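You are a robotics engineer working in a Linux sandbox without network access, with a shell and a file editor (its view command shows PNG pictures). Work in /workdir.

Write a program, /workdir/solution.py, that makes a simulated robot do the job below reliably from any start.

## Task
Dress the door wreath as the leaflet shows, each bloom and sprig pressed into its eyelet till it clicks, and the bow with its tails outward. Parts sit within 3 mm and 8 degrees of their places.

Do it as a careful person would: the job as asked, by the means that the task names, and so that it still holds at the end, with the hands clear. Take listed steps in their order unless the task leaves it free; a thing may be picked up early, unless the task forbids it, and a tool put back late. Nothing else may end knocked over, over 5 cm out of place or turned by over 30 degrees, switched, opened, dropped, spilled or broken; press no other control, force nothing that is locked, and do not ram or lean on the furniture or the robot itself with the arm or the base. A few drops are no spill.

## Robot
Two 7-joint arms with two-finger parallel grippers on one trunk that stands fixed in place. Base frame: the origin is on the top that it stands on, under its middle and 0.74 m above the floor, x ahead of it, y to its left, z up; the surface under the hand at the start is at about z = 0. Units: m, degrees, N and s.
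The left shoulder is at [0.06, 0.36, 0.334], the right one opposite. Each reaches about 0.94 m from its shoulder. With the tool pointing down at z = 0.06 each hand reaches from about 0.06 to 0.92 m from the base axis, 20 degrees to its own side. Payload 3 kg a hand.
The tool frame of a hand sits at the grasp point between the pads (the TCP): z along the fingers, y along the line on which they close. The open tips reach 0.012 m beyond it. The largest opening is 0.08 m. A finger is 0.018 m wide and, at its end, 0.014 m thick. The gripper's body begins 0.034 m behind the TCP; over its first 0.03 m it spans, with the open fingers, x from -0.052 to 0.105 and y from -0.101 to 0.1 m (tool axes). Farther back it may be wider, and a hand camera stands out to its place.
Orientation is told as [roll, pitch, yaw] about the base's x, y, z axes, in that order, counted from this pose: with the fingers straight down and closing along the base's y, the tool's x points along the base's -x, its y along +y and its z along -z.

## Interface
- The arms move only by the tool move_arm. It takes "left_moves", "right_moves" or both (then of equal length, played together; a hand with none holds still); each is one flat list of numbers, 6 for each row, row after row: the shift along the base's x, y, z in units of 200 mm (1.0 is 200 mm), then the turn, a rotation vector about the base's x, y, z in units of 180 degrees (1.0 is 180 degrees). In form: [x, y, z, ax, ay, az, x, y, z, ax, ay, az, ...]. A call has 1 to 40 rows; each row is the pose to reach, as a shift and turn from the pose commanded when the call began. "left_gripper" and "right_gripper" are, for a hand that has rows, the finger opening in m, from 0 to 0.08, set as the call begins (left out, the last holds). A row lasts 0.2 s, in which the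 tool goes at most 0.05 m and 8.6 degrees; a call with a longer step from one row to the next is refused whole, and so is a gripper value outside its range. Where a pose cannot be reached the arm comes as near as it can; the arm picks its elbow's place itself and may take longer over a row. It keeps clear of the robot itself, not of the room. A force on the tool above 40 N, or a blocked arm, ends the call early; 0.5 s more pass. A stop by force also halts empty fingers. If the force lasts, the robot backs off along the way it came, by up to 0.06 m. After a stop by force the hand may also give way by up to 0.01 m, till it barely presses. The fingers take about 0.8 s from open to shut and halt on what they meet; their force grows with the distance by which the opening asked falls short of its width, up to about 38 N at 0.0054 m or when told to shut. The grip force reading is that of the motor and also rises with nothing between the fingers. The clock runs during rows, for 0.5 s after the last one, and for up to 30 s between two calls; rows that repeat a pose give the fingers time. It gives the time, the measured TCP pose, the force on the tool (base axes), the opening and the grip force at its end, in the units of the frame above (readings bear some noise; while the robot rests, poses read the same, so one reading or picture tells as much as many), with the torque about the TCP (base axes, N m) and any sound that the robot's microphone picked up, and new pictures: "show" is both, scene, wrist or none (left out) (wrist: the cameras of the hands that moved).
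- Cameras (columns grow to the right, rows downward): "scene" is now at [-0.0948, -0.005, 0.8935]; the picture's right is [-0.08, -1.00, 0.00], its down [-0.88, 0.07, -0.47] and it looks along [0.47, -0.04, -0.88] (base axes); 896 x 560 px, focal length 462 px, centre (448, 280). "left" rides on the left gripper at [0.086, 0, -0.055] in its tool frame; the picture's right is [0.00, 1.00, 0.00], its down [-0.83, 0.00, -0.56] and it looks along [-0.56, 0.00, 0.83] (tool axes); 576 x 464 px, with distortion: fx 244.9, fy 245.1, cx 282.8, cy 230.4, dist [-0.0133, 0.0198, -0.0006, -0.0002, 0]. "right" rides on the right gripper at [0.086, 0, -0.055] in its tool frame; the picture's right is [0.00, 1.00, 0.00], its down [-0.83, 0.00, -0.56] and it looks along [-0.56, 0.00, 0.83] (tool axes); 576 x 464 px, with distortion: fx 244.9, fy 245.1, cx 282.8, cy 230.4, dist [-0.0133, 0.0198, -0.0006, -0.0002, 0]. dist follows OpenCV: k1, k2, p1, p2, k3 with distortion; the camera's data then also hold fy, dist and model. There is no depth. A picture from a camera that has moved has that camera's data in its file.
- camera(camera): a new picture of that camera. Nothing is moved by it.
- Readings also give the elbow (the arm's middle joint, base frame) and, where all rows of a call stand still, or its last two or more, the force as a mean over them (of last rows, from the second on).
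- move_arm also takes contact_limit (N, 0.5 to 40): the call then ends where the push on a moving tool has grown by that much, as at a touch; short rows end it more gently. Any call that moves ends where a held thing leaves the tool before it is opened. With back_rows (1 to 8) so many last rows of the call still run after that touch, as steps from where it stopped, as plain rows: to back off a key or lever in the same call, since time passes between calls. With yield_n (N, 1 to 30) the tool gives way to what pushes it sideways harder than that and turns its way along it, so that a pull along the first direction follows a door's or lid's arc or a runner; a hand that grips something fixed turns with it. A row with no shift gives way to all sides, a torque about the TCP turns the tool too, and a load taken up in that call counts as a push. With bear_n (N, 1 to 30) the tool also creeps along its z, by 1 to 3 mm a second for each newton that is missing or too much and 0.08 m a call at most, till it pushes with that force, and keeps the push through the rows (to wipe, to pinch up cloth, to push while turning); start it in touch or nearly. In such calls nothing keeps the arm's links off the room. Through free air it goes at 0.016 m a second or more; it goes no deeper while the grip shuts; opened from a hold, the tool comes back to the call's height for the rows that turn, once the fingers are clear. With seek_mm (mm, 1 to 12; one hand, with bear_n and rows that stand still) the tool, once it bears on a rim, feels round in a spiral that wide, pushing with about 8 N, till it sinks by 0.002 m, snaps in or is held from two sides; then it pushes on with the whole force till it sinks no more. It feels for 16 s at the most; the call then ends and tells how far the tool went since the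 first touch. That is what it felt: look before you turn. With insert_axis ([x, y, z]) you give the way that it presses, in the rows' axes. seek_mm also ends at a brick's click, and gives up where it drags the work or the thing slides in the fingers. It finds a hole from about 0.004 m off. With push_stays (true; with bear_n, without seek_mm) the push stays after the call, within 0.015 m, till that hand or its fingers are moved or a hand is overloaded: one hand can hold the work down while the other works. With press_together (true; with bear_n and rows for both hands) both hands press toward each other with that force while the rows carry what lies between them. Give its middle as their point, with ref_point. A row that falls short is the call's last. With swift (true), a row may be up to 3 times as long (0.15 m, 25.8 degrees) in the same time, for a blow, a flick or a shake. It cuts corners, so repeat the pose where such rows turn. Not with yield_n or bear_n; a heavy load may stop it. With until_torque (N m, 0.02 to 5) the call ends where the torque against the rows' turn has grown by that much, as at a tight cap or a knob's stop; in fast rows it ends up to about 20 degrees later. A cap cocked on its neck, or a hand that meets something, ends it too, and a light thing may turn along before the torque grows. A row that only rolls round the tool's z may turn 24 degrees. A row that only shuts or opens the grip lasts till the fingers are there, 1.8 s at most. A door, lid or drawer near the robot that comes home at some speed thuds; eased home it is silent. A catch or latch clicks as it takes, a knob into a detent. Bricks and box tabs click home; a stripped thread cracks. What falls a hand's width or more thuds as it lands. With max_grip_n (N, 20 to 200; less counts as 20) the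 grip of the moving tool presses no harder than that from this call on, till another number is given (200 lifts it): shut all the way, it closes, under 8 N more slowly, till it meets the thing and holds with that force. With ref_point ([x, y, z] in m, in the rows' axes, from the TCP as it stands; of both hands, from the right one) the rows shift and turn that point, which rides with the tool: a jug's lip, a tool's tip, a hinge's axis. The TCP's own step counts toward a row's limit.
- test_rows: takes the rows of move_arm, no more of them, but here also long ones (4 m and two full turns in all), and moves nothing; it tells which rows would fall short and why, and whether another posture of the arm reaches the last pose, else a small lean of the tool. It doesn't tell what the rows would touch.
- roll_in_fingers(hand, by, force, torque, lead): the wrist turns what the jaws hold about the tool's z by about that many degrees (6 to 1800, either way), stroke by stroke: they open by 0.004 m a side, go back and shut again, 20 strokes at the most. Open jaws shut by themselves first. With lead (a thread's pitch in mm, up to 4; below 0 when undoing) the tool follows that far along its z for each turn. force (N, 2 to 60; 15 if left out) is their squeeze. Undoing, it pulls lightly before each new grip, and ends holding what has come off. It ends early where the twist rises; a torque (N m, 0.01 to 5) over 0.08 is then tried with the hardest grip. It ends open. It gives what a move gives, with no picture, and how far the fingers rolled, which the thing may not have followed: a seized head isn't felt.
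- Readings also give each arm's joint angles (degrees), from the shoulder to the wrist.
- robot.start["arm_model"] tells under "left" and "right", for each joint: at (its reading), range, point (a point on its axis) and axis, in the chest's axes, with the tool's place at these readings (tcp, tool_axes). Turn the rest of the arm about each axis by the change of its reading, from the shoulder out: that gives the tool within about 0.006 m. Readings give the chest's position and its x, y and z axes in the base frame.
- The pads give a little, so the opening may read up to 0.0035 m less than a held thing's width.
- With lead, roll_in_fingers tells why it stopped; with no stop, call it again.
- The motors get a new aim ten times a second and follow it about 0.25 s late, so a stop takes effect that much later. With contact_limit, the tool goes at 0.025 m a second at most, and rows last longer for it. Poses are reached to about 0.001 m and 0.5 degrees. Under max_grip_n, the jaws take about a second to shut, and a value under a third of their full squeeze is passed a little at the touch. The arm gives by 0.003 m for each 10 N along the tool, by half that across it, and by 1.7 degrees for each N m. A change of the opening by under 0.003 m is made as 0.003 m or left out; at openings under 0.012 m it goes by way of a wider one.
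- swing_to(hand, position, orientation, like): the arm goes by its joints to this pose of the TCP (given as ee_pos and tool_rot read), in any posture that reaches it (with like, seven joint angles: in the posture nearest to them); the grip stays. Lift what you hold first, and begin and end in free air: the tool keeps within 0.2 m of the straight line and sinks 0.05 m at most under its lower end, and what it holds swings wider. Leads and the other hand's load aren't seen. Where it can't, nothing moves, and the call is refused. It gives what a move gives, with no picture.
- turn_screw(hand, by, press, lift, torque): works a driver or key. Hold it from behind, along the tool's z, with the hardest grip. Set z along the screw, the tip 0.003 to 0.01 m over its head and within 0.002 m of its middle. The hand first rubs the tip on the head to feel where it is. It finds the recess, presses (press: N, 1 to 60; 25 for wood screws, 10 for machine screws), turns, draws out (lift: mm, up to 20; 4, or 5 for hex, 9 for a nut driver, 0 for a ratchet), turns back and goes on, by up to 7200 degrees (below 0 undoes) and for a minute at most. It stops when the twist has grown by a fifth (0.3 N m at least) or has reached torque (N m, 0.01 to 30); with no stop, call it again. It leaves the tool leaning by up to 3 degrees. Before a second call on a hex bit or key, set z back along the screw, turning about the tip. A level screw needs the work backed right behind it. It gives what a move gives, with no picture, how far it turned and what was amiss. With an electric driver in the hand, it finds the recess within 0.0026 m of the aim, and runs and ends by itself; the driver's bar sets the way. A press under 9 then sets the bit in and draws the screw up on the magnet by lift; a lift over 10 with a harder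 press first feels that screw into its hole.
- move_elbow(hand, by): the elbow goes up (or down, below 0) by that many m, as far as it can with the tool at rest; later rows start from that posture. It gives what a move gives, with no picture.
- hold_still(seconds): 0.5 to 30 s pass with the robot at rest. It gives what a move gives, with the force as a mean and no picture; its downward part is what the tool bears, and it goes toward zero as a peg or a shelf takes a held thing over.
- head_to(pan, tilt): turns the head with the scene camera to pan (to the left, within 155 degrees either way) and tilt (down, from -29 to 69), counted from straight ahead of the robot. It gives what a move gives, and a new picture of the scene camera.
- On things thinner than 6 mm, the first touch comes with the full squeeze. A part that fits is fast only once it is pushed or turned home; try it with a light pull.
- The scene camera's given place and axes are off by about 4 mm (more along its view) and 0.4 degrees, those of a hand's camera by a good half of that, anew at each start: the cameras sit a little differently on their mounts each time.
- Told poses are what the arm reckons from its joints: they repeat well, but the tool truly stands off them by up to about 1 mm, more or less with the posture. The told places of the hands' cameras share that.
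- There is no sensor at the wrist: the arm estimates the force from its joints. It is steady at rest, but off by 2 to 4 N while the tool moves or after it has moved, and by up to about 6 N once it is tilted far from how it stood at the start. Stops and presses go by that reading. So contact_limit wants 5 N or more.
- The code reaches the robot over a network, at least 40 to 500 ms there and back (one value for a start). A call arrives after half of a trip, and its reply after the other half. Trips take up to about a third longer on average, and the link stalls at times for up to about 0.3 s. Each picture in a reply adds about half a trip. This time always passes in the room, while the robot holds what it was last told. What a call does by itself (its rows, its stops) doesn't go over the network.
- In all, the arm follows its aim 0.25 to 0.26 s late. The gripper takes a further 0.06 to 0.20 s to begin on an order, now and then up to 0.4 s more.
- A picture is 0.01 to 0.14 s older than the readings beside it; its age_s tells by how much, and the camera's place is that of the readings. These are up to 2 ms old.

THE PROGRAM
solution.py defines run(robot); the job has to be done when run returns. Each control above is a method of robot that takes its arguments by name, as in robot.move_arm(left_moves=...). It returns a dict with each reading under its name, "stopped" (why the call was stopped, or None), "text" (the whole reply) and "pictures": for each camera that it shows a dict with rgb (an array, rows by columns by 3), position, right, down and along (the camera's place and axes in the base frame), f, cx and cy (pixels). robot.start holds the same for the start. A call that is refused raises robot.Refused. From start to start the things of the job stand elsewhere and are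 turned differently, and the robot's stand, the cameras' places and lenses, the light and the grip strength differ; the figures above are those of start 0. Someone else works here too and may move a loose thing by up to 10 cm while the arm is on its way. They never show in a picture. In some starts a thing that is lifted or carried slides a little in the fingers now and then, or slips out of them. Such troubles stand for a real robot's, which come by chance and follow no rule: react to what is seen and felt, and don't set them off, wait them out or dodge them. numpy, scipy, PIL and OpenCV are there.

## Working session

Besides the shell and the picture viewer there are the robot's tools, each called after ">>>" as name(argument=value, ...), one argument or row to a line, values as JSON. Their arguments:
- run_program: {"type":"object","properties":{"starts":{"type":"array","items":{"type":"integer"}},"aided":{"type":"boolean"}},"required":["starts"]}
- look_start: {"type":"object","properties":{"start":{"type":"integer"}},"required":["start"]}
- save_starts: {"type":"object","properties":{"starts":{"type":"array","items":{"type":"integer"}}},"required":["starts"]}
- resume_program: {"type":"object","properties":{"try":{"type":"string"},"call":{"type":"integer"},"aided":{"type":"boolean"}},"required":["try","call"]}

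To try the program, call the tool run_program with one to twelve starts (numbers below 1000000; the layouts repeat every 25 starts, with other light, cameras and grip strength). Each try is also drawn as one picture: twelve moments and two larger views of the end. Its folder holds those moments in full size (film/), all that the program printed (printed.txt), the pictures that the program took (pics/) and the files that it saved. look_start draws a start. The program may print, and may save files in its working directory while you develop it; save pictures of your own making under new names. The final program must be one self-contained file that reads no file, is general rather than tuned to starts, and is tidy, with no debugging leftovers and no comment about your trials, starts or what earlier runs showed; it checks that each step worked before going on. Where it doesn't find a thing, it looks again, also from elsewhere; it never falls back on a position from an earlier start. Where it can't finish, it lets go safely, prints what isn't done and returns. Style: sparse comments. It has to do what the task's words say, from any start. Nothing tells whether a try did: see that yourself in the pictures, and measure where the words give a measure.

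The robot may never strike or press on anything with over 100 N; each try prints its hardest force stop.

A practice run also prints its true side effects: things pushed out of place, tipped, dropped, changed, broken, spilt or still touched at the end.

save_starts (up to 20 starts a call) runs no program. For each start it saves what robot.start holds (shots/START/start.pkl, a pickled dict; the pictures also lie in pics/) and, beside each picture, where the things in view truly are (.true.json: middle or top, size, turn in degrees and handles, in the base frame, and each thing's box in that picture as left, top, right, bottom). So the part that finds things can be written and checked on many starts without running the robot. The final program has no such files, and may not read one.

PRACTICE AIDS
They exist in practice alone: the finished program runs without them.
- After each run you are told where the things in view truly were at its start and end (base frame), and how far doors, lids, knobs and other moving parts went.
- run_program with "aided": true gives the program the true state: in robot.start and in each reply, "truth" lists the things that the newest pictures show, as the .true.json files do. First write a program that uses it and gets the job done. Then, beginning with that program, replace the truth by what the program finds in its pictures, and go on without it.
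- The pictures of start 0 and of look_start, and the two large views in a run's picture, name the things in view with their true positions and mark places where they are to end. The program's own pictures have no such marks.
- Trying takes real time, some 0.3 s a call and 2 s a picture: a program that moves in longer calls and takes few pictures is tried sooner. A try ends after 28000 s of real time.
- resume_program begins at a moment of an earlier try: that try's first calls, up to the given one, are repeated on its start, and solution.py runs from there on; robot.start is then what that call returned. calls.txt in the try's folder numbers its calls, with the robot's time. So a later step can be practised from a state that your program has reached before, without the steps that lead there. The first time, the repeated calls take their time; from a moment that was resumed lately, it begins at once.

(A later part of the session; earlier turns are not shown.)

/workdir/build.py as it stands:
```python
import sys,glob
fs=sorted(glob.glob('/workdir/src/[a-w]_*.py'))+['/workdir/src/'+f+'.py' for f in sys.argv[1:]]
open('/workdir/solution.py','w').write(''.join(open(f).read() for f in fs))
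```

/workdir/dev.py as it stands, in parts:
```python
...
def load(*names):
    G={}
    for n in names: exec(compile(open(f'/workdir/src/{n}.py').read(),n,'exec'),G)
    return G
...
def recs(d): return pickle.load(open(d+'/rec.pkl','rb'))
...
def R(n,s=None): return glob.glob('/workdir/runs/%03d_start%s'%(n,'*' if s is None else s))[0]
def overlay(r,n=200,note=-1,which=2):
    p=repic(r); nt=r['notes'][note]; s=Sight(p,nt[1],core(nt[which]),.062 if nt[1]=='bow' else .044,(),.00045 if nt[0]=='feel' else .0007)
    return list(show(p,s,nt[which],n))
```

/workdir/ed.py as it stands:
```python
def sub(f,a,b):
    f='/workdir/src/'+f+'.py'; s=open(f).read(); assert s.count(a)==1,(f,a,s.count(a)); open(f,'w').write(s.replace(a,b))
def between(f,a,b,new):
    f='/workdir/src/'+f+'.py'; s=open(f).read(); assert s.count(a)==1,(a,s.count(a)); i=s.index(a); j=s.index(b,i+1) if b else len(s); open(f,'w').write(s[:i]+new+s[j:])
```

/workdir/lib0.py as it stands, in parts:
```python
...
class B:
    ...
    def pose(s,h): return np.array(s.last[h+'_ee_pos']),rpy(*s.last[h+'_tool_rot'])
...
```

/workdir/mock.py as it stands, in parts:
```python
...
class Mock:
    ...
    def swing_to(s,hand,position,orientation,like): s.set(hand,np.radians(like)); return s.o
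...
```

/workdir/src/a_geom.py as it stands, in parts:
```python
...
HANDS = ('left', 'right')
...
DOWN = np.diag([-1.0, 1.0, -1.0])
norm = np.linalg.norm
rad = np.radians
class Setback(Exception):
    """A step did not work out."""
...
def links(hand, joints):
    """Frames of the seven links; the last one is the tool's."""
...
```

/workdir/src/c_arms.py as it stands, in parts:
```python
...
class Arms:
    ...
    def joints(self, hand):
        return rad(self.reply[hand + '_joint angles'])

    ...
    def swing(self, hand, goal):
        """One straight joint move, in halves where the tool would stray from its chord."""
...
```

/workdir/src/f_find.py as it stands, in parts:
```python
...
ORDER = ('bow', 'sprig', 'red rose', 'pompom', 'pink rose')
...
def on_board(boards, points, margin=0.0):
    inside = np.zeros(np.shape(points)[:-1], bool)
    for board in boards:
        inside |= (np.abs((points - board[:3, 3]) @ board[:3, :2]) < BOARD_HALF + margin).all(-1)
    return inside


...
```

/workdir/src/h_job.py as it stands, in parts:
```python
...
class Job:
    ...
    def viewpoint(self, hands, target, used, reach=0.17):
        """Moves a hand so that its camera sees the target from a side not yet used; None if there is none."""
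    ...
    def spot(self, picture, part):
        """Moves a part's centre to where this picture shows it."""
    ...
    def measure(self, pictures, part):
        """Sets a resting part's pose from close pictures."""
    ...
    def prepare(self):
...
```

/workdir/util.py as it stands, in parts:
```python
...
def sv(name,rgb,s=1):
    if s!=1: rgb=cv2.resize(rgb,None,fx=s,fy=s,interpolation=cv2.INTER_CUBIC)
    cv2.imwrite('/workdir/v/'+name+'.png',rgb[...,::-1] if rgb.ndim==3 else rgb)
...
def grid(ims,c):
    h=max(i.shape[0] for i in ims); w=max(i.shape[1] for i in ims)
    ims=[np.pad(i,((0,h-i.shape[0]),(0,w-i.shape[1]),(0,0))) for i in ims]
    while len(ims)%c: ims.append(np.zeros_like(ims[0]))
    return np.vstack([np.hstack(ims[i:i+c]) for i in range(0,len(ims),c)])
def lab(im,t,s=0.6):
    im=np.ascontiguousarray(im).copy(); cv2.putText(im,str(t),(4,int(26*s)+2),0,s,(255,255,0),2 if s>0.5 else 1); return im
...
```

```bash
cd /workdir; cat > t.py <<'E'
from dev import *
O=pickle.load(open(R(23)+'/sw.pkl','rb'))
for i,(a,b,ok,c,dt,w,s) in enumerate(O):
    if w<.02 and ok and not s and i>40: continue
    T=links('left',np.linspace(a,b,21))[6]; u=T[:,2,:3]
    ang=lambda v:np.degrees(np.arccos(np.clip(u@v,-1,1)))
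    ax=np.array([np.sin(rad(-15)),0,-np.cos(rad(15))]); pt=ang(ax); sl=ang(-Z)
    print(i,'ok' if ok else 'NO','w%.0f'%(w*1e3),'dt %.1f'%dt,'dq %3.0f dev %3.0f'%(np.degrees(np.abs(b-a).max()),np.degrees(np.abs(c-b).max())*ok),'g %3.0f %3.0f'%(ang(u[0])[-1],ang(u[0]).max()),'slant %2.0f %2.0f %2.0f'%(sl[0],sl.max(),sl[-1]),'tilt %2.0f %2.0f %2.0f'%(pt[0],pt.max(),pt[-1]),np.degrees(b).astype(int),(s or '')[:50] if ok else '')
E
python t.py
```

```text
0 NO w34 dt 0.0 dq 112 dev   0 g  55  55 slant 32 37 25 tilt 40 45 18 [-44 -40  71 165  26  53  69] 
1 NO w34 dt 0.0 dq  72 dev   0 g  32  36 slant 32 47 22 tilt 40 47 14 [-94 -40  62 150  67  61 -59] 
2 NO w34 dt 0.0 dq  66 dev   0 g  50  50 slant 32 38 35 tilt 40 40 20 [ -4 -23  23 162  73  14 -63] 
3 ok w34 dt 3.5 dq  62 dev   0 g  18  18 slant 32 43 43 tilt 40 55 55 [  7 -30   3 164  76  16  44] 
4 NO w34 dt 0.0 dq  39 dev   0 g  24  24 slant 43 44 40 tilt 55 55 45 [ 36 -14  13 152 112 -10   4] 
5 ok w34 dt 3.8 dq  86 dev   1 g  56  56 slant 43 43 33 tilt 55 55 24 [ 22 -34 -13 167  37  30 -41] 
6 ok w34 dt 2.2 dq  52 dev   1 g  38  38 slant 33 33 13 tilt 24 26 26 [ 23 -29  -1 167  13  49  10] 
7 NO w34 dt 0.0 dq 133 dev   0 g  50  50 slant 13 49 43 tilt 26 63 47 [ 20 -24  -8 166 147   5 105] 
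8 ok w34 dt 1.6 dq  12 dev   0 g  11  11 slant 13 13  9 tilt 26 26 17 [ 13 -31  11 167  22  41   4] 
9 ok w34 dt 3.4 dq 106 dev   4 g  20  20 slant  9 13 13 tilt 17 27 27 [ -12  -35   60  157   27   40 -101] 
10 ok w34 dt 2.6 dq  56 dev   1 g  18  18 slant 13 29 29 tilt 27 40 40 [  12  -54    1  157   -8   49 -109] 
11 ok w34 dt 2.6 dq  58 dev   1 g  43  43 slant 29 29 16 tilt 40 40  3 [  71  -17  -56  161   -3   38 -115] 
12 ok w34 dt 2.5 dq  55 dev   2 g  17  17 slant 16 21 20 tilt  3 14 14 [  15  -33   -2  160   23   52 -140] 
13 ok w34 dt 4.1 dq 113 dev   5 g  50  50 slant 20 31 31 tilt 14 45 45 [ -95  -62   67  150   25   69 -119] 
14 ok w34 dt 2.8 dq  62 dev   0 g  33  33 slant 31 31  6 tilt 45 45 17 [-31 -46   4 146   0  75 -55] 
15 ok w34 dt 2.3 dq  48 dev   3 g   5   5 slant  6  6  1 tilt 17 17 15 [-60 -49  52 156  40  65 -27] 
16 ok w34 dt 4.7 dq 136 dev   4 g  19  25 slant  1 23 19 tilt 15 35 34 [ 78   9 -45 144  17  48  -1] 
17 ok w34 dt 2.2 dq  40 dev   4 g  12  12 slant 19 20 20 tilt 34 35 34 [ 49   1  -1 145  -1  52  26] 
18 ok w34 dt 2.4 dq  53 dev   1 g  31  31 slant 20 20 12 tilt 34 34  4 [  2 -20  48 158  11  29  54] 
19 ok w34 dt 1.8 dq  31 dev   1 g   9   9 slant 12 12 11 tilt  4  9  9 [-27 -29  52 159  18  45  64] 
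20 ok w34 dt 2.7 dq  72 dev   0 g  12  12 slant 11 17 17 tilt  9 21 21 [ 19 -46   5 160 -14  59  -6] 
21 ok w34 dt 2.5 dq  55 dev   1 g  14  14 slant 17 17 11 tilt 21 21  8 [-35 -40  31 155  11  55  31] 
22 ok w34 dt 2.4 dq  60 dev   0 g  13  13 slant 11 11 10 tilt  8 10 10 [  6 -34   3 161  14  49 -28] 
23 ok w34 dt 4.6 dq 158 dev   1 g  23  23 slant 10 19 19 tilt 10 17 17 [  46  -45  -60  161  -29   66 -186] 
24 ok w34 dt 2.8 dq  78 dev   1 g  50  50 slant 19 36 36 tilt 17 51 51 [  28  -36  -39  163  -78   32 -108] 
25 ok w34 dt 1.5 dq  23 dev   0 g   6   6 slant 36 36 31 tilt 50 50 46 [ 24 -38 -19 164 -55  44 -95] 
26 ok w34 dt 3.3 dq  81 dev   3 g  40  40 slant 31 31 18 tilt 46 46 20 [-52 -49  44 169  19  47 -13] 
27 ok w34 dt 2.8 dq  65 dev   1 g  59  59 slant 18 44 44 tilt 20 56 56 [ 13  -9 -20 160  18  68 -21] 
28 ok w34 dt 3.2 dq  90 dev   0 g  58  58 slant 44 44 40 tilt 56 58 50 [ 14 -25 -15 153   3  90  69] 
29 ok w34 dt 2.2 dq  49 dev   4 g  17  17 slant 40 55 55 tilt 50 66 66 [ 63 -11 -61 155  23  76  67] 
30 NO w34 dt 0.0 dq 246 dev   0 g  56  90 slant 55 55 17 tilt 66 67 13 [  33  -57  -62  164  -41   76 -180] 
31 NO w34 dt 0.0 dq 166 dev   0 g  96  96 slant 55 55 42 tilt 66 68 34 [ 60 -38 -63 152 -18  90 -99] 
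32 ok w34 dt 4.7 dq 110 dev   4 g  68  68 slant 55 55 28 tilt 66 66 16 [-50  -4  12 156 -76   3  57] 
33 NO w34 dt 0.0 dq 146 dev   0 g  56  58 slant 28 41 29 tilt 16 51 43 [ 19 -51 -38 163 -63  67 -87] 
34 ok w34 dt 4.0 dq  70 dev   3 g  28  28 slant 28 44 24 tilt 16 29 15 [ 23 -49 -57 144 -63  57  93] 
35 ok w34 dt 2.8 dq  45 dev   3 g  48  48 slant 24 24 24 tilt 15 36 36 [ 48 -33 -51 144 -28  85  46] 
36 ok w34 dt 3.2 dq  89 dev   0 g  17  17 slant 24 29 29 tilt 36 44 44 [-10 -27  24 133 -12  89 -44] 
37 ok w34 dt 2.3 dq  57 dev   5 g  42  42 slant 29 29 25 tilt 44 44 27 [ -52  -37   46  141   26   93 -100] 
38 ok w34 dt 3.2 dq  60 dev   2 g  15  15 slant 25 25 25 tilt 27 35 35 [-82 -59  58 142  58 106 -38] 
39 ok w34 dt 4.6 dq 157 dev   4 g  61  61 slant 25 36 36 tilt 35 35 29 [ -74  -33   16  171   46   67 -195] 
40 NO w34 dt 0.0 dq 244 dev   0 g  39  49 slant 36 36  3 tilt 29 29 18 [-19 -50  59 164  54  60  51] 
41 NO w34 dt 0.0 dq 156 dev   0 g  43  43 slant 36 36  9 tilt 29 29 16 [-32 -42  49 171  55  51 -37] 
42 NO w34 dt 0.0 dq 171 dev   0 g  52  58 slant 36 36 25 tilt 29 40 40 [-12 -47 -14 168 -29  77 -22] 
43 NO w34 dt 0.0 dq 274 dev   0 g  38  55 slant 36 36  7 tilt 29 29 21 [ 29 -45 -14 163  -5  65  81] 
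44 ok w34 dt 3.3 dq  50 dev   5 g  31  31 slant 36 36 11 tilt 29 29  4 [ -89  -49   42  161   42   73 -143] 
45 ok w34 dt 1.9 dq  31 dev   4 g  26  26 slant 11 31 31 tilt  4 25 25 [ -59  -42    7  167   44   56 -157] 
46 ok w34 dt 1.8 dq  30 dev   3 g  26  26 slant 31 31 15 tilt 25 25 25 [ -42  -44   -6  169   11   48 -181] 
47 ok w34 dt 4.3 dq 143 dev   1 g  13  16 slant 15 15  5 tilt 25 25 20 [-13 -62  42 168  34  73 -36] 
48 ok w34 dt 2.1 dq  40 dev   0 g  24  24 slant  5 19 19 tilt 20 20 16 [ 25 -49   1 162  22  63 -28] 
49 ok w34 dt 2.9 dq  79 dev   2 g  20  20 slant 19 21 12 tilt 16 16  5 [  85  -20  -42  153   -2   41 -107] 
50 ok w34 dt 2.8 dq  78 dev   1 g  28  28 slant 12 40 40 tilt  5 28 28 [  89  -21  -56  142   -2   87 -186] 
51 ok w34 dt 3.9 dq 120 dev   0 g  35  35 slant 39 39  5 tilt 28 28 13 [ -8 -38  47 140  30  65 -66] 
52 ok w34 dt 2.8 dq  75 dev   2 g   9   9 slant  5  7  7 tilt 13 21 21 [   4  -35   27  153   17   52 -141] 
53 ok w34 dt 5.2 dq 180 dev   7 g  37  37 slant  7 39 39 tilt 21 38 38 [ 94  -4 -58 146 -96  17  37] 
54 ok w34 dt 3.5 dq  92 dev   0 g  28  28 slant 39 39 11 tilt 38 38 16 [ 12 -30  15 152  -3  54   4] 
55 ok w34 dt 4.8 dq 106 dev   1 g  62  62 slant 11 52 52 tilt 16 65 63 [   3  -26   24  165  -88   26 -101] 
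56 ok w34 dt 2.4 dq  47 dev   0 g  41  41 slant 52 54 46 tilt 63 67 61 [ 50 -33 -17 156 -71  45 -76] 
57 ok w34 dt 2.9 dq  83 dev   1 g  47  47 slant 46 46 14 tilt 61 61 20 [  29  -28    1  162   11   33 -124] 
58 ok w34 dt 3.2 dq  90 dev   1 g  43  43 slant 14 43 43 tilt 20 58 58 [ 12 -11  45 158 -45  51 -33] 
59 ok w34 dt 1.6 dq  30 dev   2 g  11  11 slant 43 43 32 tilt 58 58 47 [  6 -22  47 161 -24  40 -63] 
60 ok w34 dt 3.7 dq  96 dev   1 g  21  21 slant 32 32 16 tilt 47 47 29 [  18  -47  -50  161  -36   44 -155] 
61 ok w34 dt 2.4 dq  50 dev   1 g   7   7 slant 16 18 17 tilt 30 30 27 [  -8  -42    0  157   -3   47 -105] 
62 ok w34 dt 2.1 dq  41 dev   0 g  31  31 slant 17 20 20 tilt 27 27  5 [  33  -40  -36  160   -7   66 -121] 
63 ok w34 dt 4.9 dq 165 dev   1 g  46  46 slant 20 27 27 tilt  5 41 41 [-44 -54  41 160  57  85  43] 
64 ok w34 dt 1.2 dq  11 dev   1 g  10  10 slant 27 27 18 tilt 41 41 33 [-54 -54  49 159  56  79  53] 
65 ok w34 dt 6.4 dq 230 dev   1 g  10  23 slant 18 18  9 tilt 33 33 23 [   7  -15  -17  169  -17   17 -177] 
66 ok w34 dt 3.0 dq  89 dev   2 g   3   3 slant  9  9  8 tilt 24 24 22 [ 50 -40 -33 161 -33  61 -87] 
67 ok w34 dt 4.4 dq 121 dev   3 g  40  40 slant  8 46 46 tilt 22 55 53 [ -48  -23   88  137  -16   69 -118] 
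68 ok w34 dt 2.9 dq  65 dev   1 g  29  29 slant 46 46 17 tilt 53 53 27 [  14  -33   23  154   -3   64 -127] 
69 ok w34 dt 3.1 dq  84 dev   0 g  19  19 slant 18 18  5 tilt 28 28 19 [ 40 -40 -11 153 -13  68 -42] 
70 ok w34 dt 2.5 dq  55 dev   1 g  69  69 slant  5 71 71 tilt 19 85 85 [ 15  13  31 141 -37  96 -32] 
71 ok w34 dt 4.2 dq  84 dev   2 g  69  72 slant 72 72  7 tilt 85 85 21 [ 46 -38 -36 151 -23  69  50] 
72 ok w34 dt 1.5 dq  17 dev   3 g   4   4 slant  7  7  5 tilt 20 20 20 [ 37 -35 -47 152 -28  61  35] 
73 ok w34 dt 5.4 dq 189 dev   2 g  15  15 slant  5 11 11 tilt 19 19  5 [ -15  -30   17  157   13   63 -156] 
74 ok w34 dt 3.5 dq 108 dev   2 g  29  29 slant 11 31 31 tilt  5 33 33 [ 47 -19 -29 152  19  62 -47] 
75 ok w34 dt 3.0 dq  74 dev   3 g  48  48 slant 31 31 17 tilt 33 33 27 [-28 -43  36 164  15  42 -71] 
76 ok w34 dt 4.5 dq 127 dev   3 g  30  30 slant 17 17 15 tilt 27 27  7 [ 100  -17  -53  160   -7   43 -108] 
77 ok w34 dt 4.5 dq 123 dev   1 g  38  38 slant 15 24 24 tilt  7 35 35 [-25 -32  31 161  -7  35 -64] 
78 ok w34 dt 2.1 dq  37 dev   1 g   3   3 slant 24 27 27 tilt 35 39 39 [-10 -46  -4 162 -25  43 -88] 
79 ok w34 dt 1.8 dq  32 dev   2 g  10  10 slant 26 26 18 tilt 39 39 29 [ 22 -60 -28 161 -41  68 -57] 
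80 ok w34 dt 4.3 dq 139 dev   3 g  24  24 slant 18 40 40 tilt 29 45 45 [ 31 -41 -33 157 -22 100  80] 
81 ok w34 dt 3.2 dq  98 dev   0 g  48  48 slant 40 40 23 tilt 45 46 37 [ 11 -33  -7 162  -5  73 -18] 
82 ok w34 dt 2.5 dq  61 dev   1 g  27  27 slant 23 23  6 tilt 37 37 15 [-37 -47  16 166   7  63  42] 
83 ok w34 dt 2.8 dq  81 dev   2 g  11  11 slant  6  6  4 tilt 14 19 18 [-15 -37  21 167  17  54 -37] 
84 ok w34 dt 1.4 dq  14 dev   1 g  12  12 slant  4 17 17 tilt 18 29 29 [-24 -30  28 160  16  65 -50] 
85 ok w34 dt 2.3 dq  58 dev   2 g  28  28 slant 17 18 18 tilt 29 29  8 [ -24  -28   37  158   41   58 -108] 
86 ok w34 dt 2.4 dq  61 dev   4 g  20  20 slant 19 26 26 tilt  8 14 14 [ -63  -25   29  167   46   56 -168] 
87 ok w34 dt 1.5 dq  22 dev   2 g  18  18 slant 26 26  9 tilt 14 14  7 [ -54  -24   24  167   22   43 -178] 
88 ok w34 dt 4.3 dq 119 dev   2 g  10  11 slant  9  9  5 tilt  7 18 17 [ 62 -45 -40 149 -32  66 -74] 
89 ok w34 dt 4.1 dq  97 dev   3 g  50  50 slant  5 45 45 tilt 17 49 44 [ -15  -19   58  138  -30   65 -163] 
90 ok w34 dt 2.8 dq  68 dev   1 g  31  31 slant 45 45 14 tilt 44 44 18 [  54  -13  -12  140  -20   54 -177] 
91 ok w34 dt 2.7 dq  62 dev   4 g  28  28 slant 14 17 17 tilt 18 18 14 [  -6  -52   32  160   41   78 -175] 
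92 ok w34 dt 2.6 dq  69 dev   1 g  13  13 slant 17 17  8 tilt 14 14  7 [  14  -50   -5  162    4   69 -103] 
93 ok w34 dt 5.0 dq 172 dev   3 g  19  19 slant  8 15 15 tilt  7 24 24 [-68 -33  58 155  35  65  69] 
94 ok w34 dt 3.0 dq  86 dev   3 g  17  17 slant 15 15 10 tilt 24 26 25 [-74 -36  52 158  35  61 -15] 
95 ok w34 dt 3.1 dq  92 dev   1 g  15  15 slant 10 10 10 tilt 25 25 18 [ -17  -38  -16  160   -8   48 -104] 
96 ok w34 dt 3.1 dq  74 dev   2 g  22  22 slant 10 14 14 tilt 18 27 27 [ 57 -31 -30 151 -20  72 -54] 
97 ok w34 dt 1.5 dq  17 dev   2 g   8   8 slant 14 14 10 tilt 26 26 19 [ 42 -39 -35 158 -20  67 -52] 
98 ok w34 dt 1.8 dq  29 dev   0 g   4   4 slant 10 10  7 tilt 19 19 16 [ 11 -36  -9 160  -3  61 -70] 
99 ok w34 dt 2.0 dq  45 dev   0 g   5   5 slant  7 10 10 tilt 16 16 13 [  23  -28  -19  162  -10   56 -115] 
100 ok w34 dt 1.6 dq  21 dev   1 g  13  13 slant 10 20 20 tilt 13 13  7 [  44  -34  -33  160   -8   67 -126] 
101 ok w34 dt 2.4 dq  62 dev   1 g  43  43 slant 19 41 41 tilt  7 46 46 [  18  -33  -15  163  -69   40 -157] 
102 ok w34 dt 3.7 dq  98 dev   3 g  32  32 slant 41 41 21 tilt 47 47 16 [ 115  -52  -56  146  -45   96 -135] 
103 ok w34 dt 2.4 dq  51 dev   0 g  15  15 slant 21 21 17 tilt 16 23 23 [  62  -34   -6  161  -24   57 -152] 
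104 ok w34 dt 2.7 dq  70 dev   1 g  44  44 slant 17 28 28 tilt 23 24 24 [  62  -10  -34  156   45   29 -168] 
105 ok w34 dt 3.8 dq 102 dev   5 g  26  26 slant 28 45 27 tilt 24 33 12 [-40 -60  36 144  58  91 -92] 
106 ok w34 dt 2.0 dq  43 dev   1 g  26  26 slant 27 27  1 tilt 12 14 14 [-37 -29  19 158  13  50 -96] 
107 ok w34 dt 1.9 dq  34 dev   1 g   9   9 slant  2 10 10 tilt 14 14 12 [  -2  -30    6  166    9   53 -108] 
108 ok w34 dt 4.3 dq  94 dev   3 g  19  20 slant 10 29 22 tilt 12 16  8 [ 91   7 -73 158  99  -5 -74] 
109 ok w34 dt 2.2 dq  50 dev   1 g  19  19 slant 22 22 21 tilt  8 14 14 [ 59  -4 -57 157  47  15 -47] 
110 ok w34 dt 3.2 dq  81 dev   1 g  16  16 slant 20 25 18 tilt 14 27 24 [-13 -22  21 164  43  30  15] 
111 ok w34 dt 2.8 dq  72 dev   0 g  25  25 slant 18 18 16 tilt 24 24  2 [ 45 -32 -24 153   0  46 -56] 
112 ok w34 dt 2.5 dq  68 dev   4 g  32  32 slant 16 17 17 tilt  1 31 31 [ 64 -10 -35 138   2  64  11] 
113 ok w34 dt 2.4 dq  43 dev   0 g  39  39 slant 17 38 38 tilt 31 46 46 [ 97   8 -66 142   0  70  53] 
114 ok w34 dt 1.9 dq  31 dev   2 g  29  29 slant 38 38 14 tilt 46 46 29 [ 96 -10 -55 143 -12  57  22] 
115 ok w34 dt 3.0 dq  88 dev   1 g  26  26 slant 14 22 22 tilt 29 32 30 [ 80 -15 -38 146 -11  68 -66] 
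116 ok w34 dt 2.9 dq  82 dev   1 g  36  36 slant 22 22 22 tilt 30 30  7 [  85  -13  -38  145    5   62 -147] 
117 ok w34 dt 2.7 dq  73 dev   2 g  18  18 slant 22 22 11 tilt  7 12 12 [ 61 -24 -41 154 -10  52 -74] 
118 ok w34 dt 3.9 dq 111 dev   1 g  31  31 slant 11 29 29 tilt 12 21 20 [-23 -22  64 144 -10  35  36] 
119 NO w34 dt 0.0 dq  51 dev   0 g  38  38 slant 28 28 12 tilt 20 27 27 [-73   9 105 143   4  42  76] 
120 ok w34 dt 3.7 dq 108 dev   4 g  42  42 slant 28 28 20 tilt 20 36 35 [-33 -54  66 163  34  60 -70] 
121 ok w34 dt 2.1 dq  39 dev   0 g  30  30 slant 20 35 35 tilt 35 40 40 [  7 -47  53 167   7  31 -37] 
122 ok w34 dt 2.2 dq  53 dev   1 g  27  27 slant 35 35 23 tilt 40 40 16 [-11 -51  58 162  26  49  16] 
123 ok w34 dt 4.2 dq 136 dev   1 g  22  24 slant 22 22  1 tilt 16 24 14 [  53  -59  -30  169  -26   69 -119] 
124 ok w34 dt 4.3 dq 118 dev   5 g  15  15 slant  1 14 14 tilt 14 23 23 [ -46  -17   88  152   60   30 -195] 
125 ok w34 dt 3.9 dq 105 dev   1 g  10  12 slant 14 22 22 tilt 23 34 33 [  46  -19  -18  162    1   15 -147] 
126 ok w34 dt 2.3 dq  43 dev   1 g   9   9 slant 22 22 13 tilt 33 33 26 [   3  -31   18  154   19   45 -168] 
127 ok w34 dt 3.0 dq  89 dev   0 g  30  30 slant 13 29 29 tilt 26 28 23 [ 47 -46 -24 152  -4  45 -80] 
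128 ok w34 dt 2.0 dq  42 dev   1 g  14  14 slant 29 29 22 tilt 23 23 10 [ 28 -42  11 156  13  44 -38] 
129 ok w34 dt 2.8 dq  82 dev   3 g  29  29 slant 22 22  8 tilt 10 20 20 [ 72 -23 -26 157  -3  42  43] 
130 ok w34 dt 2.0 dq  39 dev   4 g  11  11 slant  8  8  7 tilt 20 20  9 [ 99 -45 -40 150 -26  63   1] 
131 ok w34 dt 2.7 dq  73 dev   2 g  17  17 slant  7 20 20 tilt  9  9  9 [ 97 -33 -45 152 -10  40 -73] 
132 ok w34 dt 2.6 dq  58 dev   1 g  20  20 slant 20 20 12 tilt  9 21 21 [ 37 -34   3 155   0  46 -89] 
133 ok w34 dt 2.7 dq  59 dev   2 g  32  32 slant 12 20 20 tilt 20 23 23 [-20 -31  47 157  37  67 -84] 
134 NO w34 dt 0.0 dq 121 dev   0 g  58  58 slant 20 39 39 tilt 23 38 38 [-23 -48  12 170 -32  65  36] 
135 ok w34 dt 2.2 dq  35 dev   2 g  12  12 slant 20 20  8 tilt 23 23 19 [-14 -32  14 157  11  63 -65] 
136 ok w34 dt 5.1 dq 177 dev   4 g   9   9 slant  9  9  5 tilt 19 19 19 [ 25 -54 -62 152 -45  69 111] 
137 ok w34 dt 2.1 dq  43 dev   3 g  30  30 slant  5 34 34 tilt 20 46 46 [ 65 -16 -80 155   0  57  73] 
138 ok w34 dt 3.5 dq  80 dev   1 g  40  40 slant 34 34 10 tilt 46 46 20 [ 38 -25   1 166  17  37  14] 
139 ok w34 dt 3.6 dq 111 dev   4 g   4   4 slant 10 14 14 tilt 20 23 23 [-54 -38  40 157  23  70 -96] 
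140 ok w34 dt 2.7 dq  62 dev   1 g  24  24 slant 14 14 10 tilt 23 23 16 [ 10 -50  51 171  39  47 -42] 
141 ok w34 dt 2.3 dq  44 dev   1 g  43  43 slant 10 33 33 tilt 15 41 41 [ -1 -15  63 152   6  67 -86] 
142 ok w0 dt 2.6 dq  56 dev   6 g  48  48 slant 33 34 33 tilt 41 49 46 [ 55 -46   7 147 -26  88 -40] stopped (left hand): the held thing left the tool;
```

```bash
cd /workdir && ./L 21 2 | sed -n '3,19p'; echo; ./L 21 2 | awk '/^#159 t281 plan_grip/,/^#209 t383 insert/' | grep -v "go {'contact_limit': 8"; ./L 21 2 | grep -c feel
```

```text
#26 t53 measure (1.1s) bow tilt 0 at [479  87  31] fits [0.93 0.93] pic 11
#26 t53 plan_grip (0.1s) left lean 0 slant 0 cost 1.9 q [ 33  14   0 137   0  28  33]
#32 t65 measure (1.6s) bow tilt 0 at [478  87  30] fits [0.93 0.88 0.89] pic 12
#34 t68 measure (2.1s) bow tilt 1 at [478  88  30] fits [0.93 0.86 0.92 0.91] pic 13
      go {'contact_limit': 8} ok True off [-0.1  0.3 -0.3] F [ 0.6 -1.6  2.8] 
#38 t77 feel (0.1s) tilt 1 tip moved [-0.   0.2 -0.1] core [ 0.   0.4 -0.1] turn 0.4 fit 0.89 w 69.9 pic 14
#40 t80 feel (0.1s) tilt 0 tip moved [-0.  0.  0.] core [ 0. -0.  0.] turn 0.1 fit 0.89 w 69.9 pic 15
#40 t80 check_ring (0.0s) n 7 seat 0 moved [-0.2 -0.6]
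#41 t81 feel (0.1s) tilt 0 tip moved [-0. -0.  0.] core [ 0. -0.  0.] turn 0.1 fit 0.87 w 69.9 pic 16
#41 t81 check_ring (0.0s) n 7 seat 0 moved [ 0.3 -0.2]
      go {'contact_limit': 7} ok False off [-0.1 -0.1  3.9] F [ 1.1 -1.1  4. ] 
      go {'seek_mm': 4} ok False off [ 3.2  1.1 -6.8] F [-0.7 -0.5  3.8] 
      go {'contact_limit': 26} ok True off [ 0.  -0.3  6.2] F [-2.6  6.1 18.5] 
      go {'contact_limit': 14} ok True off [-0.1 -0.5  6.5] F [-1.1  6.3 21.1] snap
#50 t97 insert (0.3s) True seat 0 bow cost 2.3 ==========
#50 t97 plan_grip (0.8s) left lean -5 slant 5 cost 2.2 q [  13   -5   24  164   12   24 -154]
#53 t106 measure (0.2s) sprig tilt 1 /0 err [ 0.3 -0.3 -0.4] at [331 158  31] fits [0.78] pic 17

#159 t281 plan_grip (0.9s) right lean -10 slant 10 cost 1.9 q [ 99  25 -88 160  37  28  80]
#163 t287 measure (0.2s) red rose tilt 72 at [ 406 -389   35] fits [0.94] pic 44
#163 t287 plan_grip (0.4s) right lean -30 slant 42 cost 4.2 q [ 19   5  -8 151 -47  54 -22]
#166 t293 measure (0.3s) red rose tilt 0 at [ 407 -388   31] fits [0.92 0.9 ] pic 45
#166 t293 plan_grip (0.8s) right lean -10 slant 10 cost 1.8 q [ -11   -3    6  161   17   28 -142]
#168 t298 measure (0.5s) red rose tilt 0 at [ 407 -388   31] fits [0.92 0.9  0.92] pic 46
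#170 t300 measure (0.6s) red rose tilt 1 at [ 407 -388   30] fits [0.91 0.9  0.92 0.89] pic 47
#174 t307 feel (0.0s) tilt 2 tip moved [-0.  -0.5  0.4] core [-0.   0.1  0.4] turn 1.4 fit 0.92 w 35.1 pic 48
#177 t316 feel (0.0s) tilt 0 tip moved [-0.1 -0.2  0.2] core [-0.  -0.1  0.2] turn 0.3 fit 0.89 w 35.1 pic 49
#177 t316 check_ring (0.0s) n 6 seat 15 moved [0.1 0.3]
#178 t317 feel (0.0s) tilt 0 tip moved [-0.1 -0.1  0.1] core [-0.  -0.   0.1] turn 0.3 fit 0.90 w 35.1 pic 50
#178 t317 check_ring (0.0s) n 2 seat 15 moved [ 0.2 -0. ]
      go {'contact_limit': 7} ok True off [-0.1 -0.7  0.9] F [-3.6 -0.1  4. ] 
      go {'contact_limit': 26} ok True off [ 0.1 -0.3  2. ] F [-2.7 -0.1  9. ] snap
#185 t326 insert (0.5s) True seat 15 red rose cost 1.8 ==========
#185 t326 plan_grip (1.0s) left lean -10 slant 10 cost 2.0 q [ 53  68  39  52 -28  71 -98]
#192 t341 measure (0.2s) red rose tilt 0 /0 err [ 0.6 -0.7 -0.4] at [ 263 -387   31] fits [0.92] pic 51
#194 t343 measure (0.3s) red rose tilt 1 /0 err [ 0.8 -0.8 -0.4] at [ 263 -387   31] fits [0.92 0.9 ] pic 52
#198 t350 feel (0.0s) tilt 1 /0 err [-0.  -0.1 -0. ] tip moved [-0.  -0.5  0.5] core [-0.  -0.5  0.5] turn 0.1 fit 0.89 w 34.8 pic 53
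#200 t354 feel (0.1s) tilt 1 /0 err [-0.4  0.1  0.5] tip moved [-0.1  0.4 -0.4] core [-0.  -0.  -0.4] turn 1.1 fit 0.91 w 34.8 pic 54
#200 t354 check_ring (0.0s) n 5 seat 4 moved [-1.2  0. ]
#201 t355 feel (0.0s) tilt 0 /1 err [-0.6 -0.2  0.3] tip moved [-0.  -0.1 -0.4] core [-0.  -0.  -0.4] turn 0.1 fit 0.88 w 34.8 pic 55
#201 t355 check_ring (0.0s) n 3 seat 4 moved [ 0.2 -0. ]
      go {'contact_limit': 7} ok False off [-0.1  0.4  3.7] F [ 0.5 -1.   1.7] 
   #204 ! move_arm ['the left tool went since the first touch: [0.0014, -0.0048, -0.0034]']
      go {'seek_mm': 4} ok True off [ 1.2 -4.8 -6.3] F [3.8 2.9 9.1] 
      go {'contact_limit': 26} ok True off [ 0.2 -0.3  3. ] F [ 3.1  3.8 19.2] snap
#209 t383 insert (0.2s) True seat 4 red rose cost 1.6 ==========
37
```

```bash
cd /workdir && cat > t.py <<'E'
from dev import *
ims=[]
for d,ids in ((R(21,13),(18,33,35,37,40,43)),(R(21,2),(55,75,76,78,79,82))):
    r=recs(d); a=[overlay(r[i],210) for i in ids]
    ims+=[lab(x[0],i) for x,i in zip(a,ids)]+[x[1] for x in a]
sv('a',grid(ims,6))
E
python t.py
```

```text
(no output)
```

View /workdir/v/a.png

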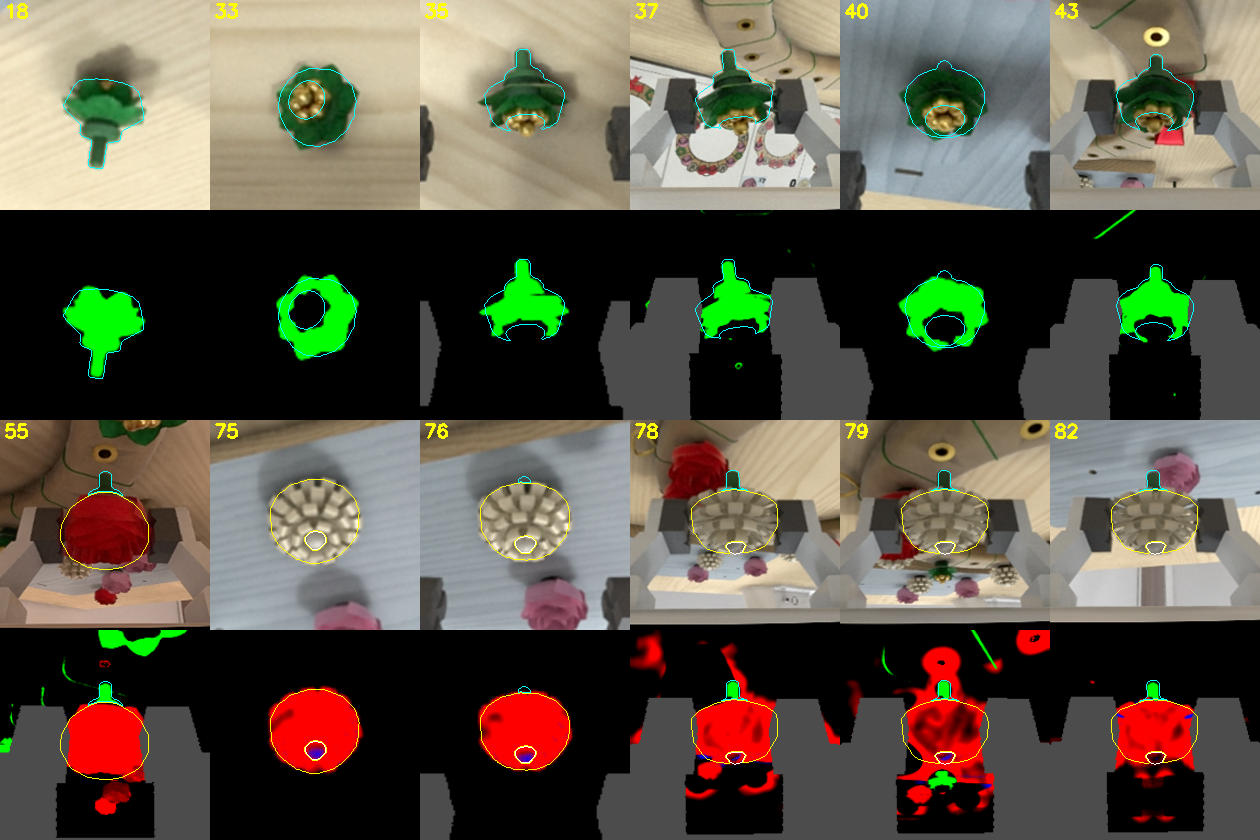

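```bash
cd /workdir && python - <<'E'
from ed import *
between('c_arms','    def swing(self','    def travel','''    def swing(self, hand, goal):
        """One straight joint move, in halves where the tool would stray from its chord or the robot refuses it."""
        start = self.joints(hand)
        track = links(hand, np.linspace(start, goal, 9))[6][:, :3, 3]
        stray = norm(track - np.linspace(track[0], track[-1], 9), axis=1).max()
        tool = links(hand, goal)[6]
        angles = Rotation.from_matrix(tool[:3, :3] @ DOWN).as_euler('xyz', degrees=True)
        if stray < 0.12 and track[:, 2].min() > track[[0, -1], 2].min() - 0.03:
            try:
                self.reply = self.robot.swing_to(hand=hand, position=tool[:3, 3].tolist(), orientation=angles.tolist(),
                                                 like=np.degrees(goal).tolist())
                self.aim[hand] = self.tool(hand) if self.reply['stopped'] else tool
                if self.reply['stopped']:
                    raise Setback('the %s arm was stopped on its way' % hand)
                return
            except self.robot.Refused:
                if np.abs(goal - start).max() < rad(15):
                    raise
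        self.swing(hand, (start + goal) / 2)
        self.swing(hand, goal)

''')
E
cat > src/x_shape.py <<'E'

def dress(self):
    self.prepare(); world = self.world
    for kind in ORDER[1:]:
      for part in sorted([p for p in world.parts if p.kind == kind and on_board(world.boards, p.centre, -.012)], key=lambda p: -p.centre[0])[:1]:
        pictures = []
        for _ in range(5):
            picture = self.viewpoint(HANDS if not pictures else [self.hand], part.centre, [old.pose[:3, 3] for old in pictures], .13)
            if picture:
                if not pictures: self.spot(picture, part)
                pictures.append(picture)
        self.measure(pictures, part)
Job.dress = dress
E
python build.py x_dev x_shape
```

```text
(no output)
```

>>> run_program(
  starts=[7,8,12,33],
  aided=true,
)

```text
start 7: the program ran to its end; ended at 142 s after 65 calls; force stops 0; side effects: none; picture: runs/024_start7/film.png
truly, at the start (base frame, m): wreath ring middle [0.362, -0.18, 0.01], turned -86.0 degrees; leaf sprig middle [0.336, 0.179, 0.025], turned -88.0 degrees; wreath rose middle [0.257, -0.378, 0.027], turned -90.0 degrees; pompom flower middle [0.329, -0.522, 0.025], turned -90.0 degrees; wreath rose middle [0.27, 0.032, 0.027], turned -88.0 degrees; leaf sprig middle [0.411, 0.11, 0.025], turned -88.0 degrees; wreath rose middle [0.329, -0.45, 0.027], turned -90.0 degrees; pompom flower middle [0.148, 0.075, 0.019], turned 64.0 degrees; wreath rose middle [0.408, 0.182, 0.027], turned -88.0 degrees; leaf sprig middle [0.329, -0.378, 0.025], turned -90.0 degrees; wreath rose middle [0.147, 0.141, 0.021], turned 90.0 degrees; pompom flower middle [0.342, 0.035, 0.025], turned -88.0 degrees; leaf sprig middle [0.401, -0.45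, 0.025], turned -90.0 degrees; wreath rose middle [0.339, 0.107, 0.027], turned -88.0 degrees; wreath rose middle [0.401, -0.378, 0.027], turned -90.0 degrees; wreath bow middle [0.473, 0.112, 0.021], turned -88.0 degrees
truly, at the end (base frame, m): wreath ring middle [0.362, -0.18, 0.01], turned -86.0 degrees; leaf sprig middle [0.336, 0.179, 0.025], turned -88.0 degrees; wreath rose middle [0.257, -0.378, 0.027], turned -90.0 degrees; pompom flower middle [0.329, -0.522, 0.025], turned -90.0 degrees; wreath rose middle [0.27, 0.032, 0.027], turned -88.0 degrees; leaf sprig middle [0.411, 0.11, 0.025], turned -88.0 degrees; wreath rose middle [0.329, -0.45, 0.027], turned -90.0 degrees; pompom flower middle [0.148, 0.075, 0.019], turned 64.0 degrees; wreath rose middle [0.408, 0.182, 0.027], turned -88.0 degrees; leaf sprig middle [0.329, -0.378, 0.025], turned -90.0 degrees; wreath rose middle [0.147, 0.141, 0.021], turned 90.0 degrees; pompom flower middle [0.342, 0.035, 0.025], turned -88.0 degrees; wreath rose middle [0.339, 0.107, 0.027], turned -88.0 degrees; wreath rose middle [0.401, -0.378, 0.027], turned -90.0 degrees; wreath bow middle [0.473, 0.112, 0.021], turned -88.0 degrees; bloom board middle [0.375, 0.108, 0.009], turned -88.0 degrees

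start 8: the program ran to its end; ended at 141 s after 62 calls; force stops 0; side effects: none; picture: runs/024_start8/film.png
truly, at the start (base frame, m): wreath ring middle [0.362, -0.172, 0.01], turned -90.0 degrees; leaf sprig middle [0.339, 0.187, 0.025], turned -89.0 degrees; wreath rose middle [0.257, -0.378, 0.027], turned -90.0 degrees; pompom flower middle [0.329, -0.522, 0.025], turned -90.0 degrees; wreath rose middle [0.269, 0.042, 0.027], turned -89.0 degrees; leaf sprig middle [0.412, 0.116, 0.025], turned -89.0 degrees; wreath rose middle [0.329, -0.45, 0.027], turned -90.0 degrees; pompom flower middle [0.17, 0.059, 0.019], turned -14.0 degrees; wreath rose middle [0.411, 0.188, 0.027], turned -89.0 degrees; leaf sprig middle [0.329, -0.378, 0.025], turned -90.0 degrees; wreath rose middle [0.092, 0.098, 0.021], turned 86.0 degrees; pompom flower middle [0.341, 0.043, 0.025], turned -89.0 degrees; wreath rose middle [0.257, -0.522, 0.027], turned -90.0 degrees; leaf sprig middle [0.401, -0.45, 0.025], turned -90.0 degrees; wreath rose middle [0.34, 0.115, 0.027], turned -89.0 degrees; wreath rose middle [0.401, -0.378, 0.027], turned -90.0 degrees
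truly, at the end (base frame, m): wreath ring middle [0.362, -0.172, 0.01], turned -90.0 degrees; leaf sprig middle [0.339, 0.187, 0.025], turned -89.0 degrees; wreath rose middle [0.257, -0.378, 0.027], turned -90.0 degrees; wreath rose middle [0.269, 0.042, 0.027], turned -89.0 degrees; leaf sprig middle [0.412, 0.116, 0.025], turned -89.0 degrees; wreath rose middle [0.329, -0.45, 0.027], turned -90.0 degrees; pompom flower middle [0.17, 0.059, 0.019], turned -14.0 degrees; wreath rose middle [0.411, 0.188, 0.027], turned -89.0 degrees; leaf sprig middle [0.329, -0.378, 0.025], turned -90.0 degrees; wreath rose middle [0.092, 0.098, 0.021], turned 86.0 degrees; pompom flower middle [0.341, 0.043, 0.025], turned -89.0 degrees; wreath rose middle [0.34, 0.115, 0.027], turned -89.0 degrees; wreath rose middle [0.401, -0.378, 0.027], turned -90.0 degrees; wreath bow middle [0.474, 0.117, 0.021], turned -89.0 degrees; bloom board middle [0.376, 0.116, 0.009], turned -89.0 degrees; door wreath leaflet middle [0.633, -0.19, 0.133], turned -90.0 degrees

start 12: the program ran to its end; ended at 190 s after 70 calls; force stops 0; side effects: none; picture: runs/024_start12/film.png
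truly, at the start (base frame, m): wreath ring middle [0.354, 0.03, 0.01], turned -88.0 degrees; leaf sprig middle [0.342, 0.372, 0.025], turned -93.0 degrees; wreath rose middle [0.268, -0.179, 0.027], turned -92.0 degrees; pompom flower middle [0.334, -0.326, 0.025], turned -92.0 degrees; wreath rose middle [0.263, 0.232, 0.027], turned -93.0 degrees; leaf sprig middle [0.41, 0.296, 0.025], turned -93.0 degrees; wreath rose middle [0.337, -0.254, 0.027], turned -92.0 degrees; pompom flower middle [0.267, 0.304, 0.025], turned -93.0 degrees; wreath rose middle [0.414, 0.368, 0.027], turned -93.0 degrees; leaf sprig middle [0.34, -0.182, 0.025], turned -92.0 degrees; wreath rose middle [0.27, 0.376, 0.027], turned -93.0 degrees; pompom flower middle [0.335, 0.228, 0.025], turned -93.0 degrees; wreath rose middle [0.262, -0.323, 0.027], turned -92.0 degrees; leaf sprig middle [0.409, -0.257, 0.025], turned -92.0 degrees; wreath rose middle [0.339, 0.3, 0.027], turned -93.0 degrees; pompom flower middle [0.184, -0.228, 0.019], turned -63.0 degrees
truly, at the end (base frame, m): wreath ring middle [0.354, 0.03, 0.01], turned -88.0 degrees; leaf sprig middle [0.342, 0.372, 0.025], turned -93.0 degrees; wreath rose middle [0.268, -0.179, 0.027], turned -92.0 degrees; pompom flower middle [0.334, -0.326, 0.025], turned -92.0 degrees; wreath rose middle [0.263, 0.232, 0.027], turned -93.0 degrees; leaf sprig middle [0.41, 0.296, 0.025], turned -93.0 degrees; wreath rose middle [0.337, -0.254, 0.027], turned -92.0 degrees; pompom flower middle [0.267, 0.304, 0.025], turned -93.0 degrees; wreath rose middle [0.414, 0.368, 0.027], turned -93.0 degrees; wreath rose middle [0.27, 0.376, 0.027], turned -93.0 degrees; pompom flower middle [0.335, 0.228, 0.025], turned -93.0 degrees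; wreath rose middle [0.262, -0.323, 0.027], turned -92.0 degrees; leaf sprig middle [0.409, -0.257, 0.025], turned -92.0 degrees; wreath rose middle [0.339, 0.3, 0.027], turned -93.0 degrees; pompom flower middle [0.184, -0.228, 0.019], turned -63.0 degrees; wreath rose middle [0.412, -0.185, 0.027], turned -92.0 degrees

start 33: the program ran to its end; ended at 142 s after 66 calls; force stops 0; side effects: none; picture: runs/024_start33/film.png
truly, at the start (base frame, m): wreath ring middle [0.362, -0.172, 0.01], turned -90.0 degrees; leaf sprig middle [0.339, 0.187, 0.025], turned -89.0 degrees; wreath rose middle [0.257, -0.378, 0.027], turned -90.0 degrees; pompom flower middle [0.329, -0.522, 0.025], turned -90.0 degrees; wreath rose middle [0.269, 0.042, 0.027], turned -89.0 degrees; leaf sprig middle [0.412, 0.116, 0.025], turned -89.0 degrees; wreath rose middle [0.329, -0.45, 0.027], turned -90.0 degrees; pompom flower middle [0.17, 0.059, 0.019], turned -14.0 degrees; wreath rose middle [0.411, 0.188, 0.027], turned -89.0 degrees; leaf sprig middle [0.329, -0.378, 0.025], turned -90.0 degrees; wreath rose middle [0.092, 0.098, 0.021], turned 86.0 degrees; pompom flower middle [0.341, 0.043, 0.025], turned -89.0 degrees; wreath rose middle [0.257, -0.522, 0.027], turned -90.0 degrees; leaf sprig middle [0.401, -0.45, 0.025], turned -90.0 degrees; wreath rose middle [0.34, 0.115, 0.027], turned -89.0 degrees; wreath rose middle [0.401, -0.378, 0.027], turned -90.0 degrees
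truly, at the end (base frame, m): wreath ring middle [0.362, -0.172, 0.01], turned -90.0 degrees; leaf sprig middle [0.339, 0.187, 0.025], turned -89.0 degrees; wreath rose middle [0.257, -0.378, 0.027], turned -90.0 degrees; wreath rose middle [0.269, 0.042, 0.027], turned -89.0 degrees; leaf sprig middle [0.412, 0.116, 0.025], turned -89.0 degrees; wreath rose middle [0.329, -0.45, 0.027], turned -90.0 degrees; pompom flower middle [0.17, 0.059, 0.019], turned -14.0 degrees; wreath rose middle [0.411, 0.188, 0.027], turned -89.0 degrees; leaf sprig middle [0.329, -0.378, 0.025], turned -90.0 degrees; wreath rose middle [0.092, 0.098, 0.021], turned 86.0 degrees; pompom flower middle [0.341, 0.043, 0.025], turned -89.0 degrees; wreath rose middle [0.34, 0.115, 0.027], turned -89.0 degrees; wreath rose middle [0.401, -0.378, 0.027], turned -90.0 degrees; wreath bow middle [0.474, 0.117, 0.021], turned -89.0 degrees; bloom board middle [0.376, 0.116, 0.009], turned -89.0 degrees; door wreath leaflet middle [0.633, -0.19, 0.133], turned -90.0 degrees
```

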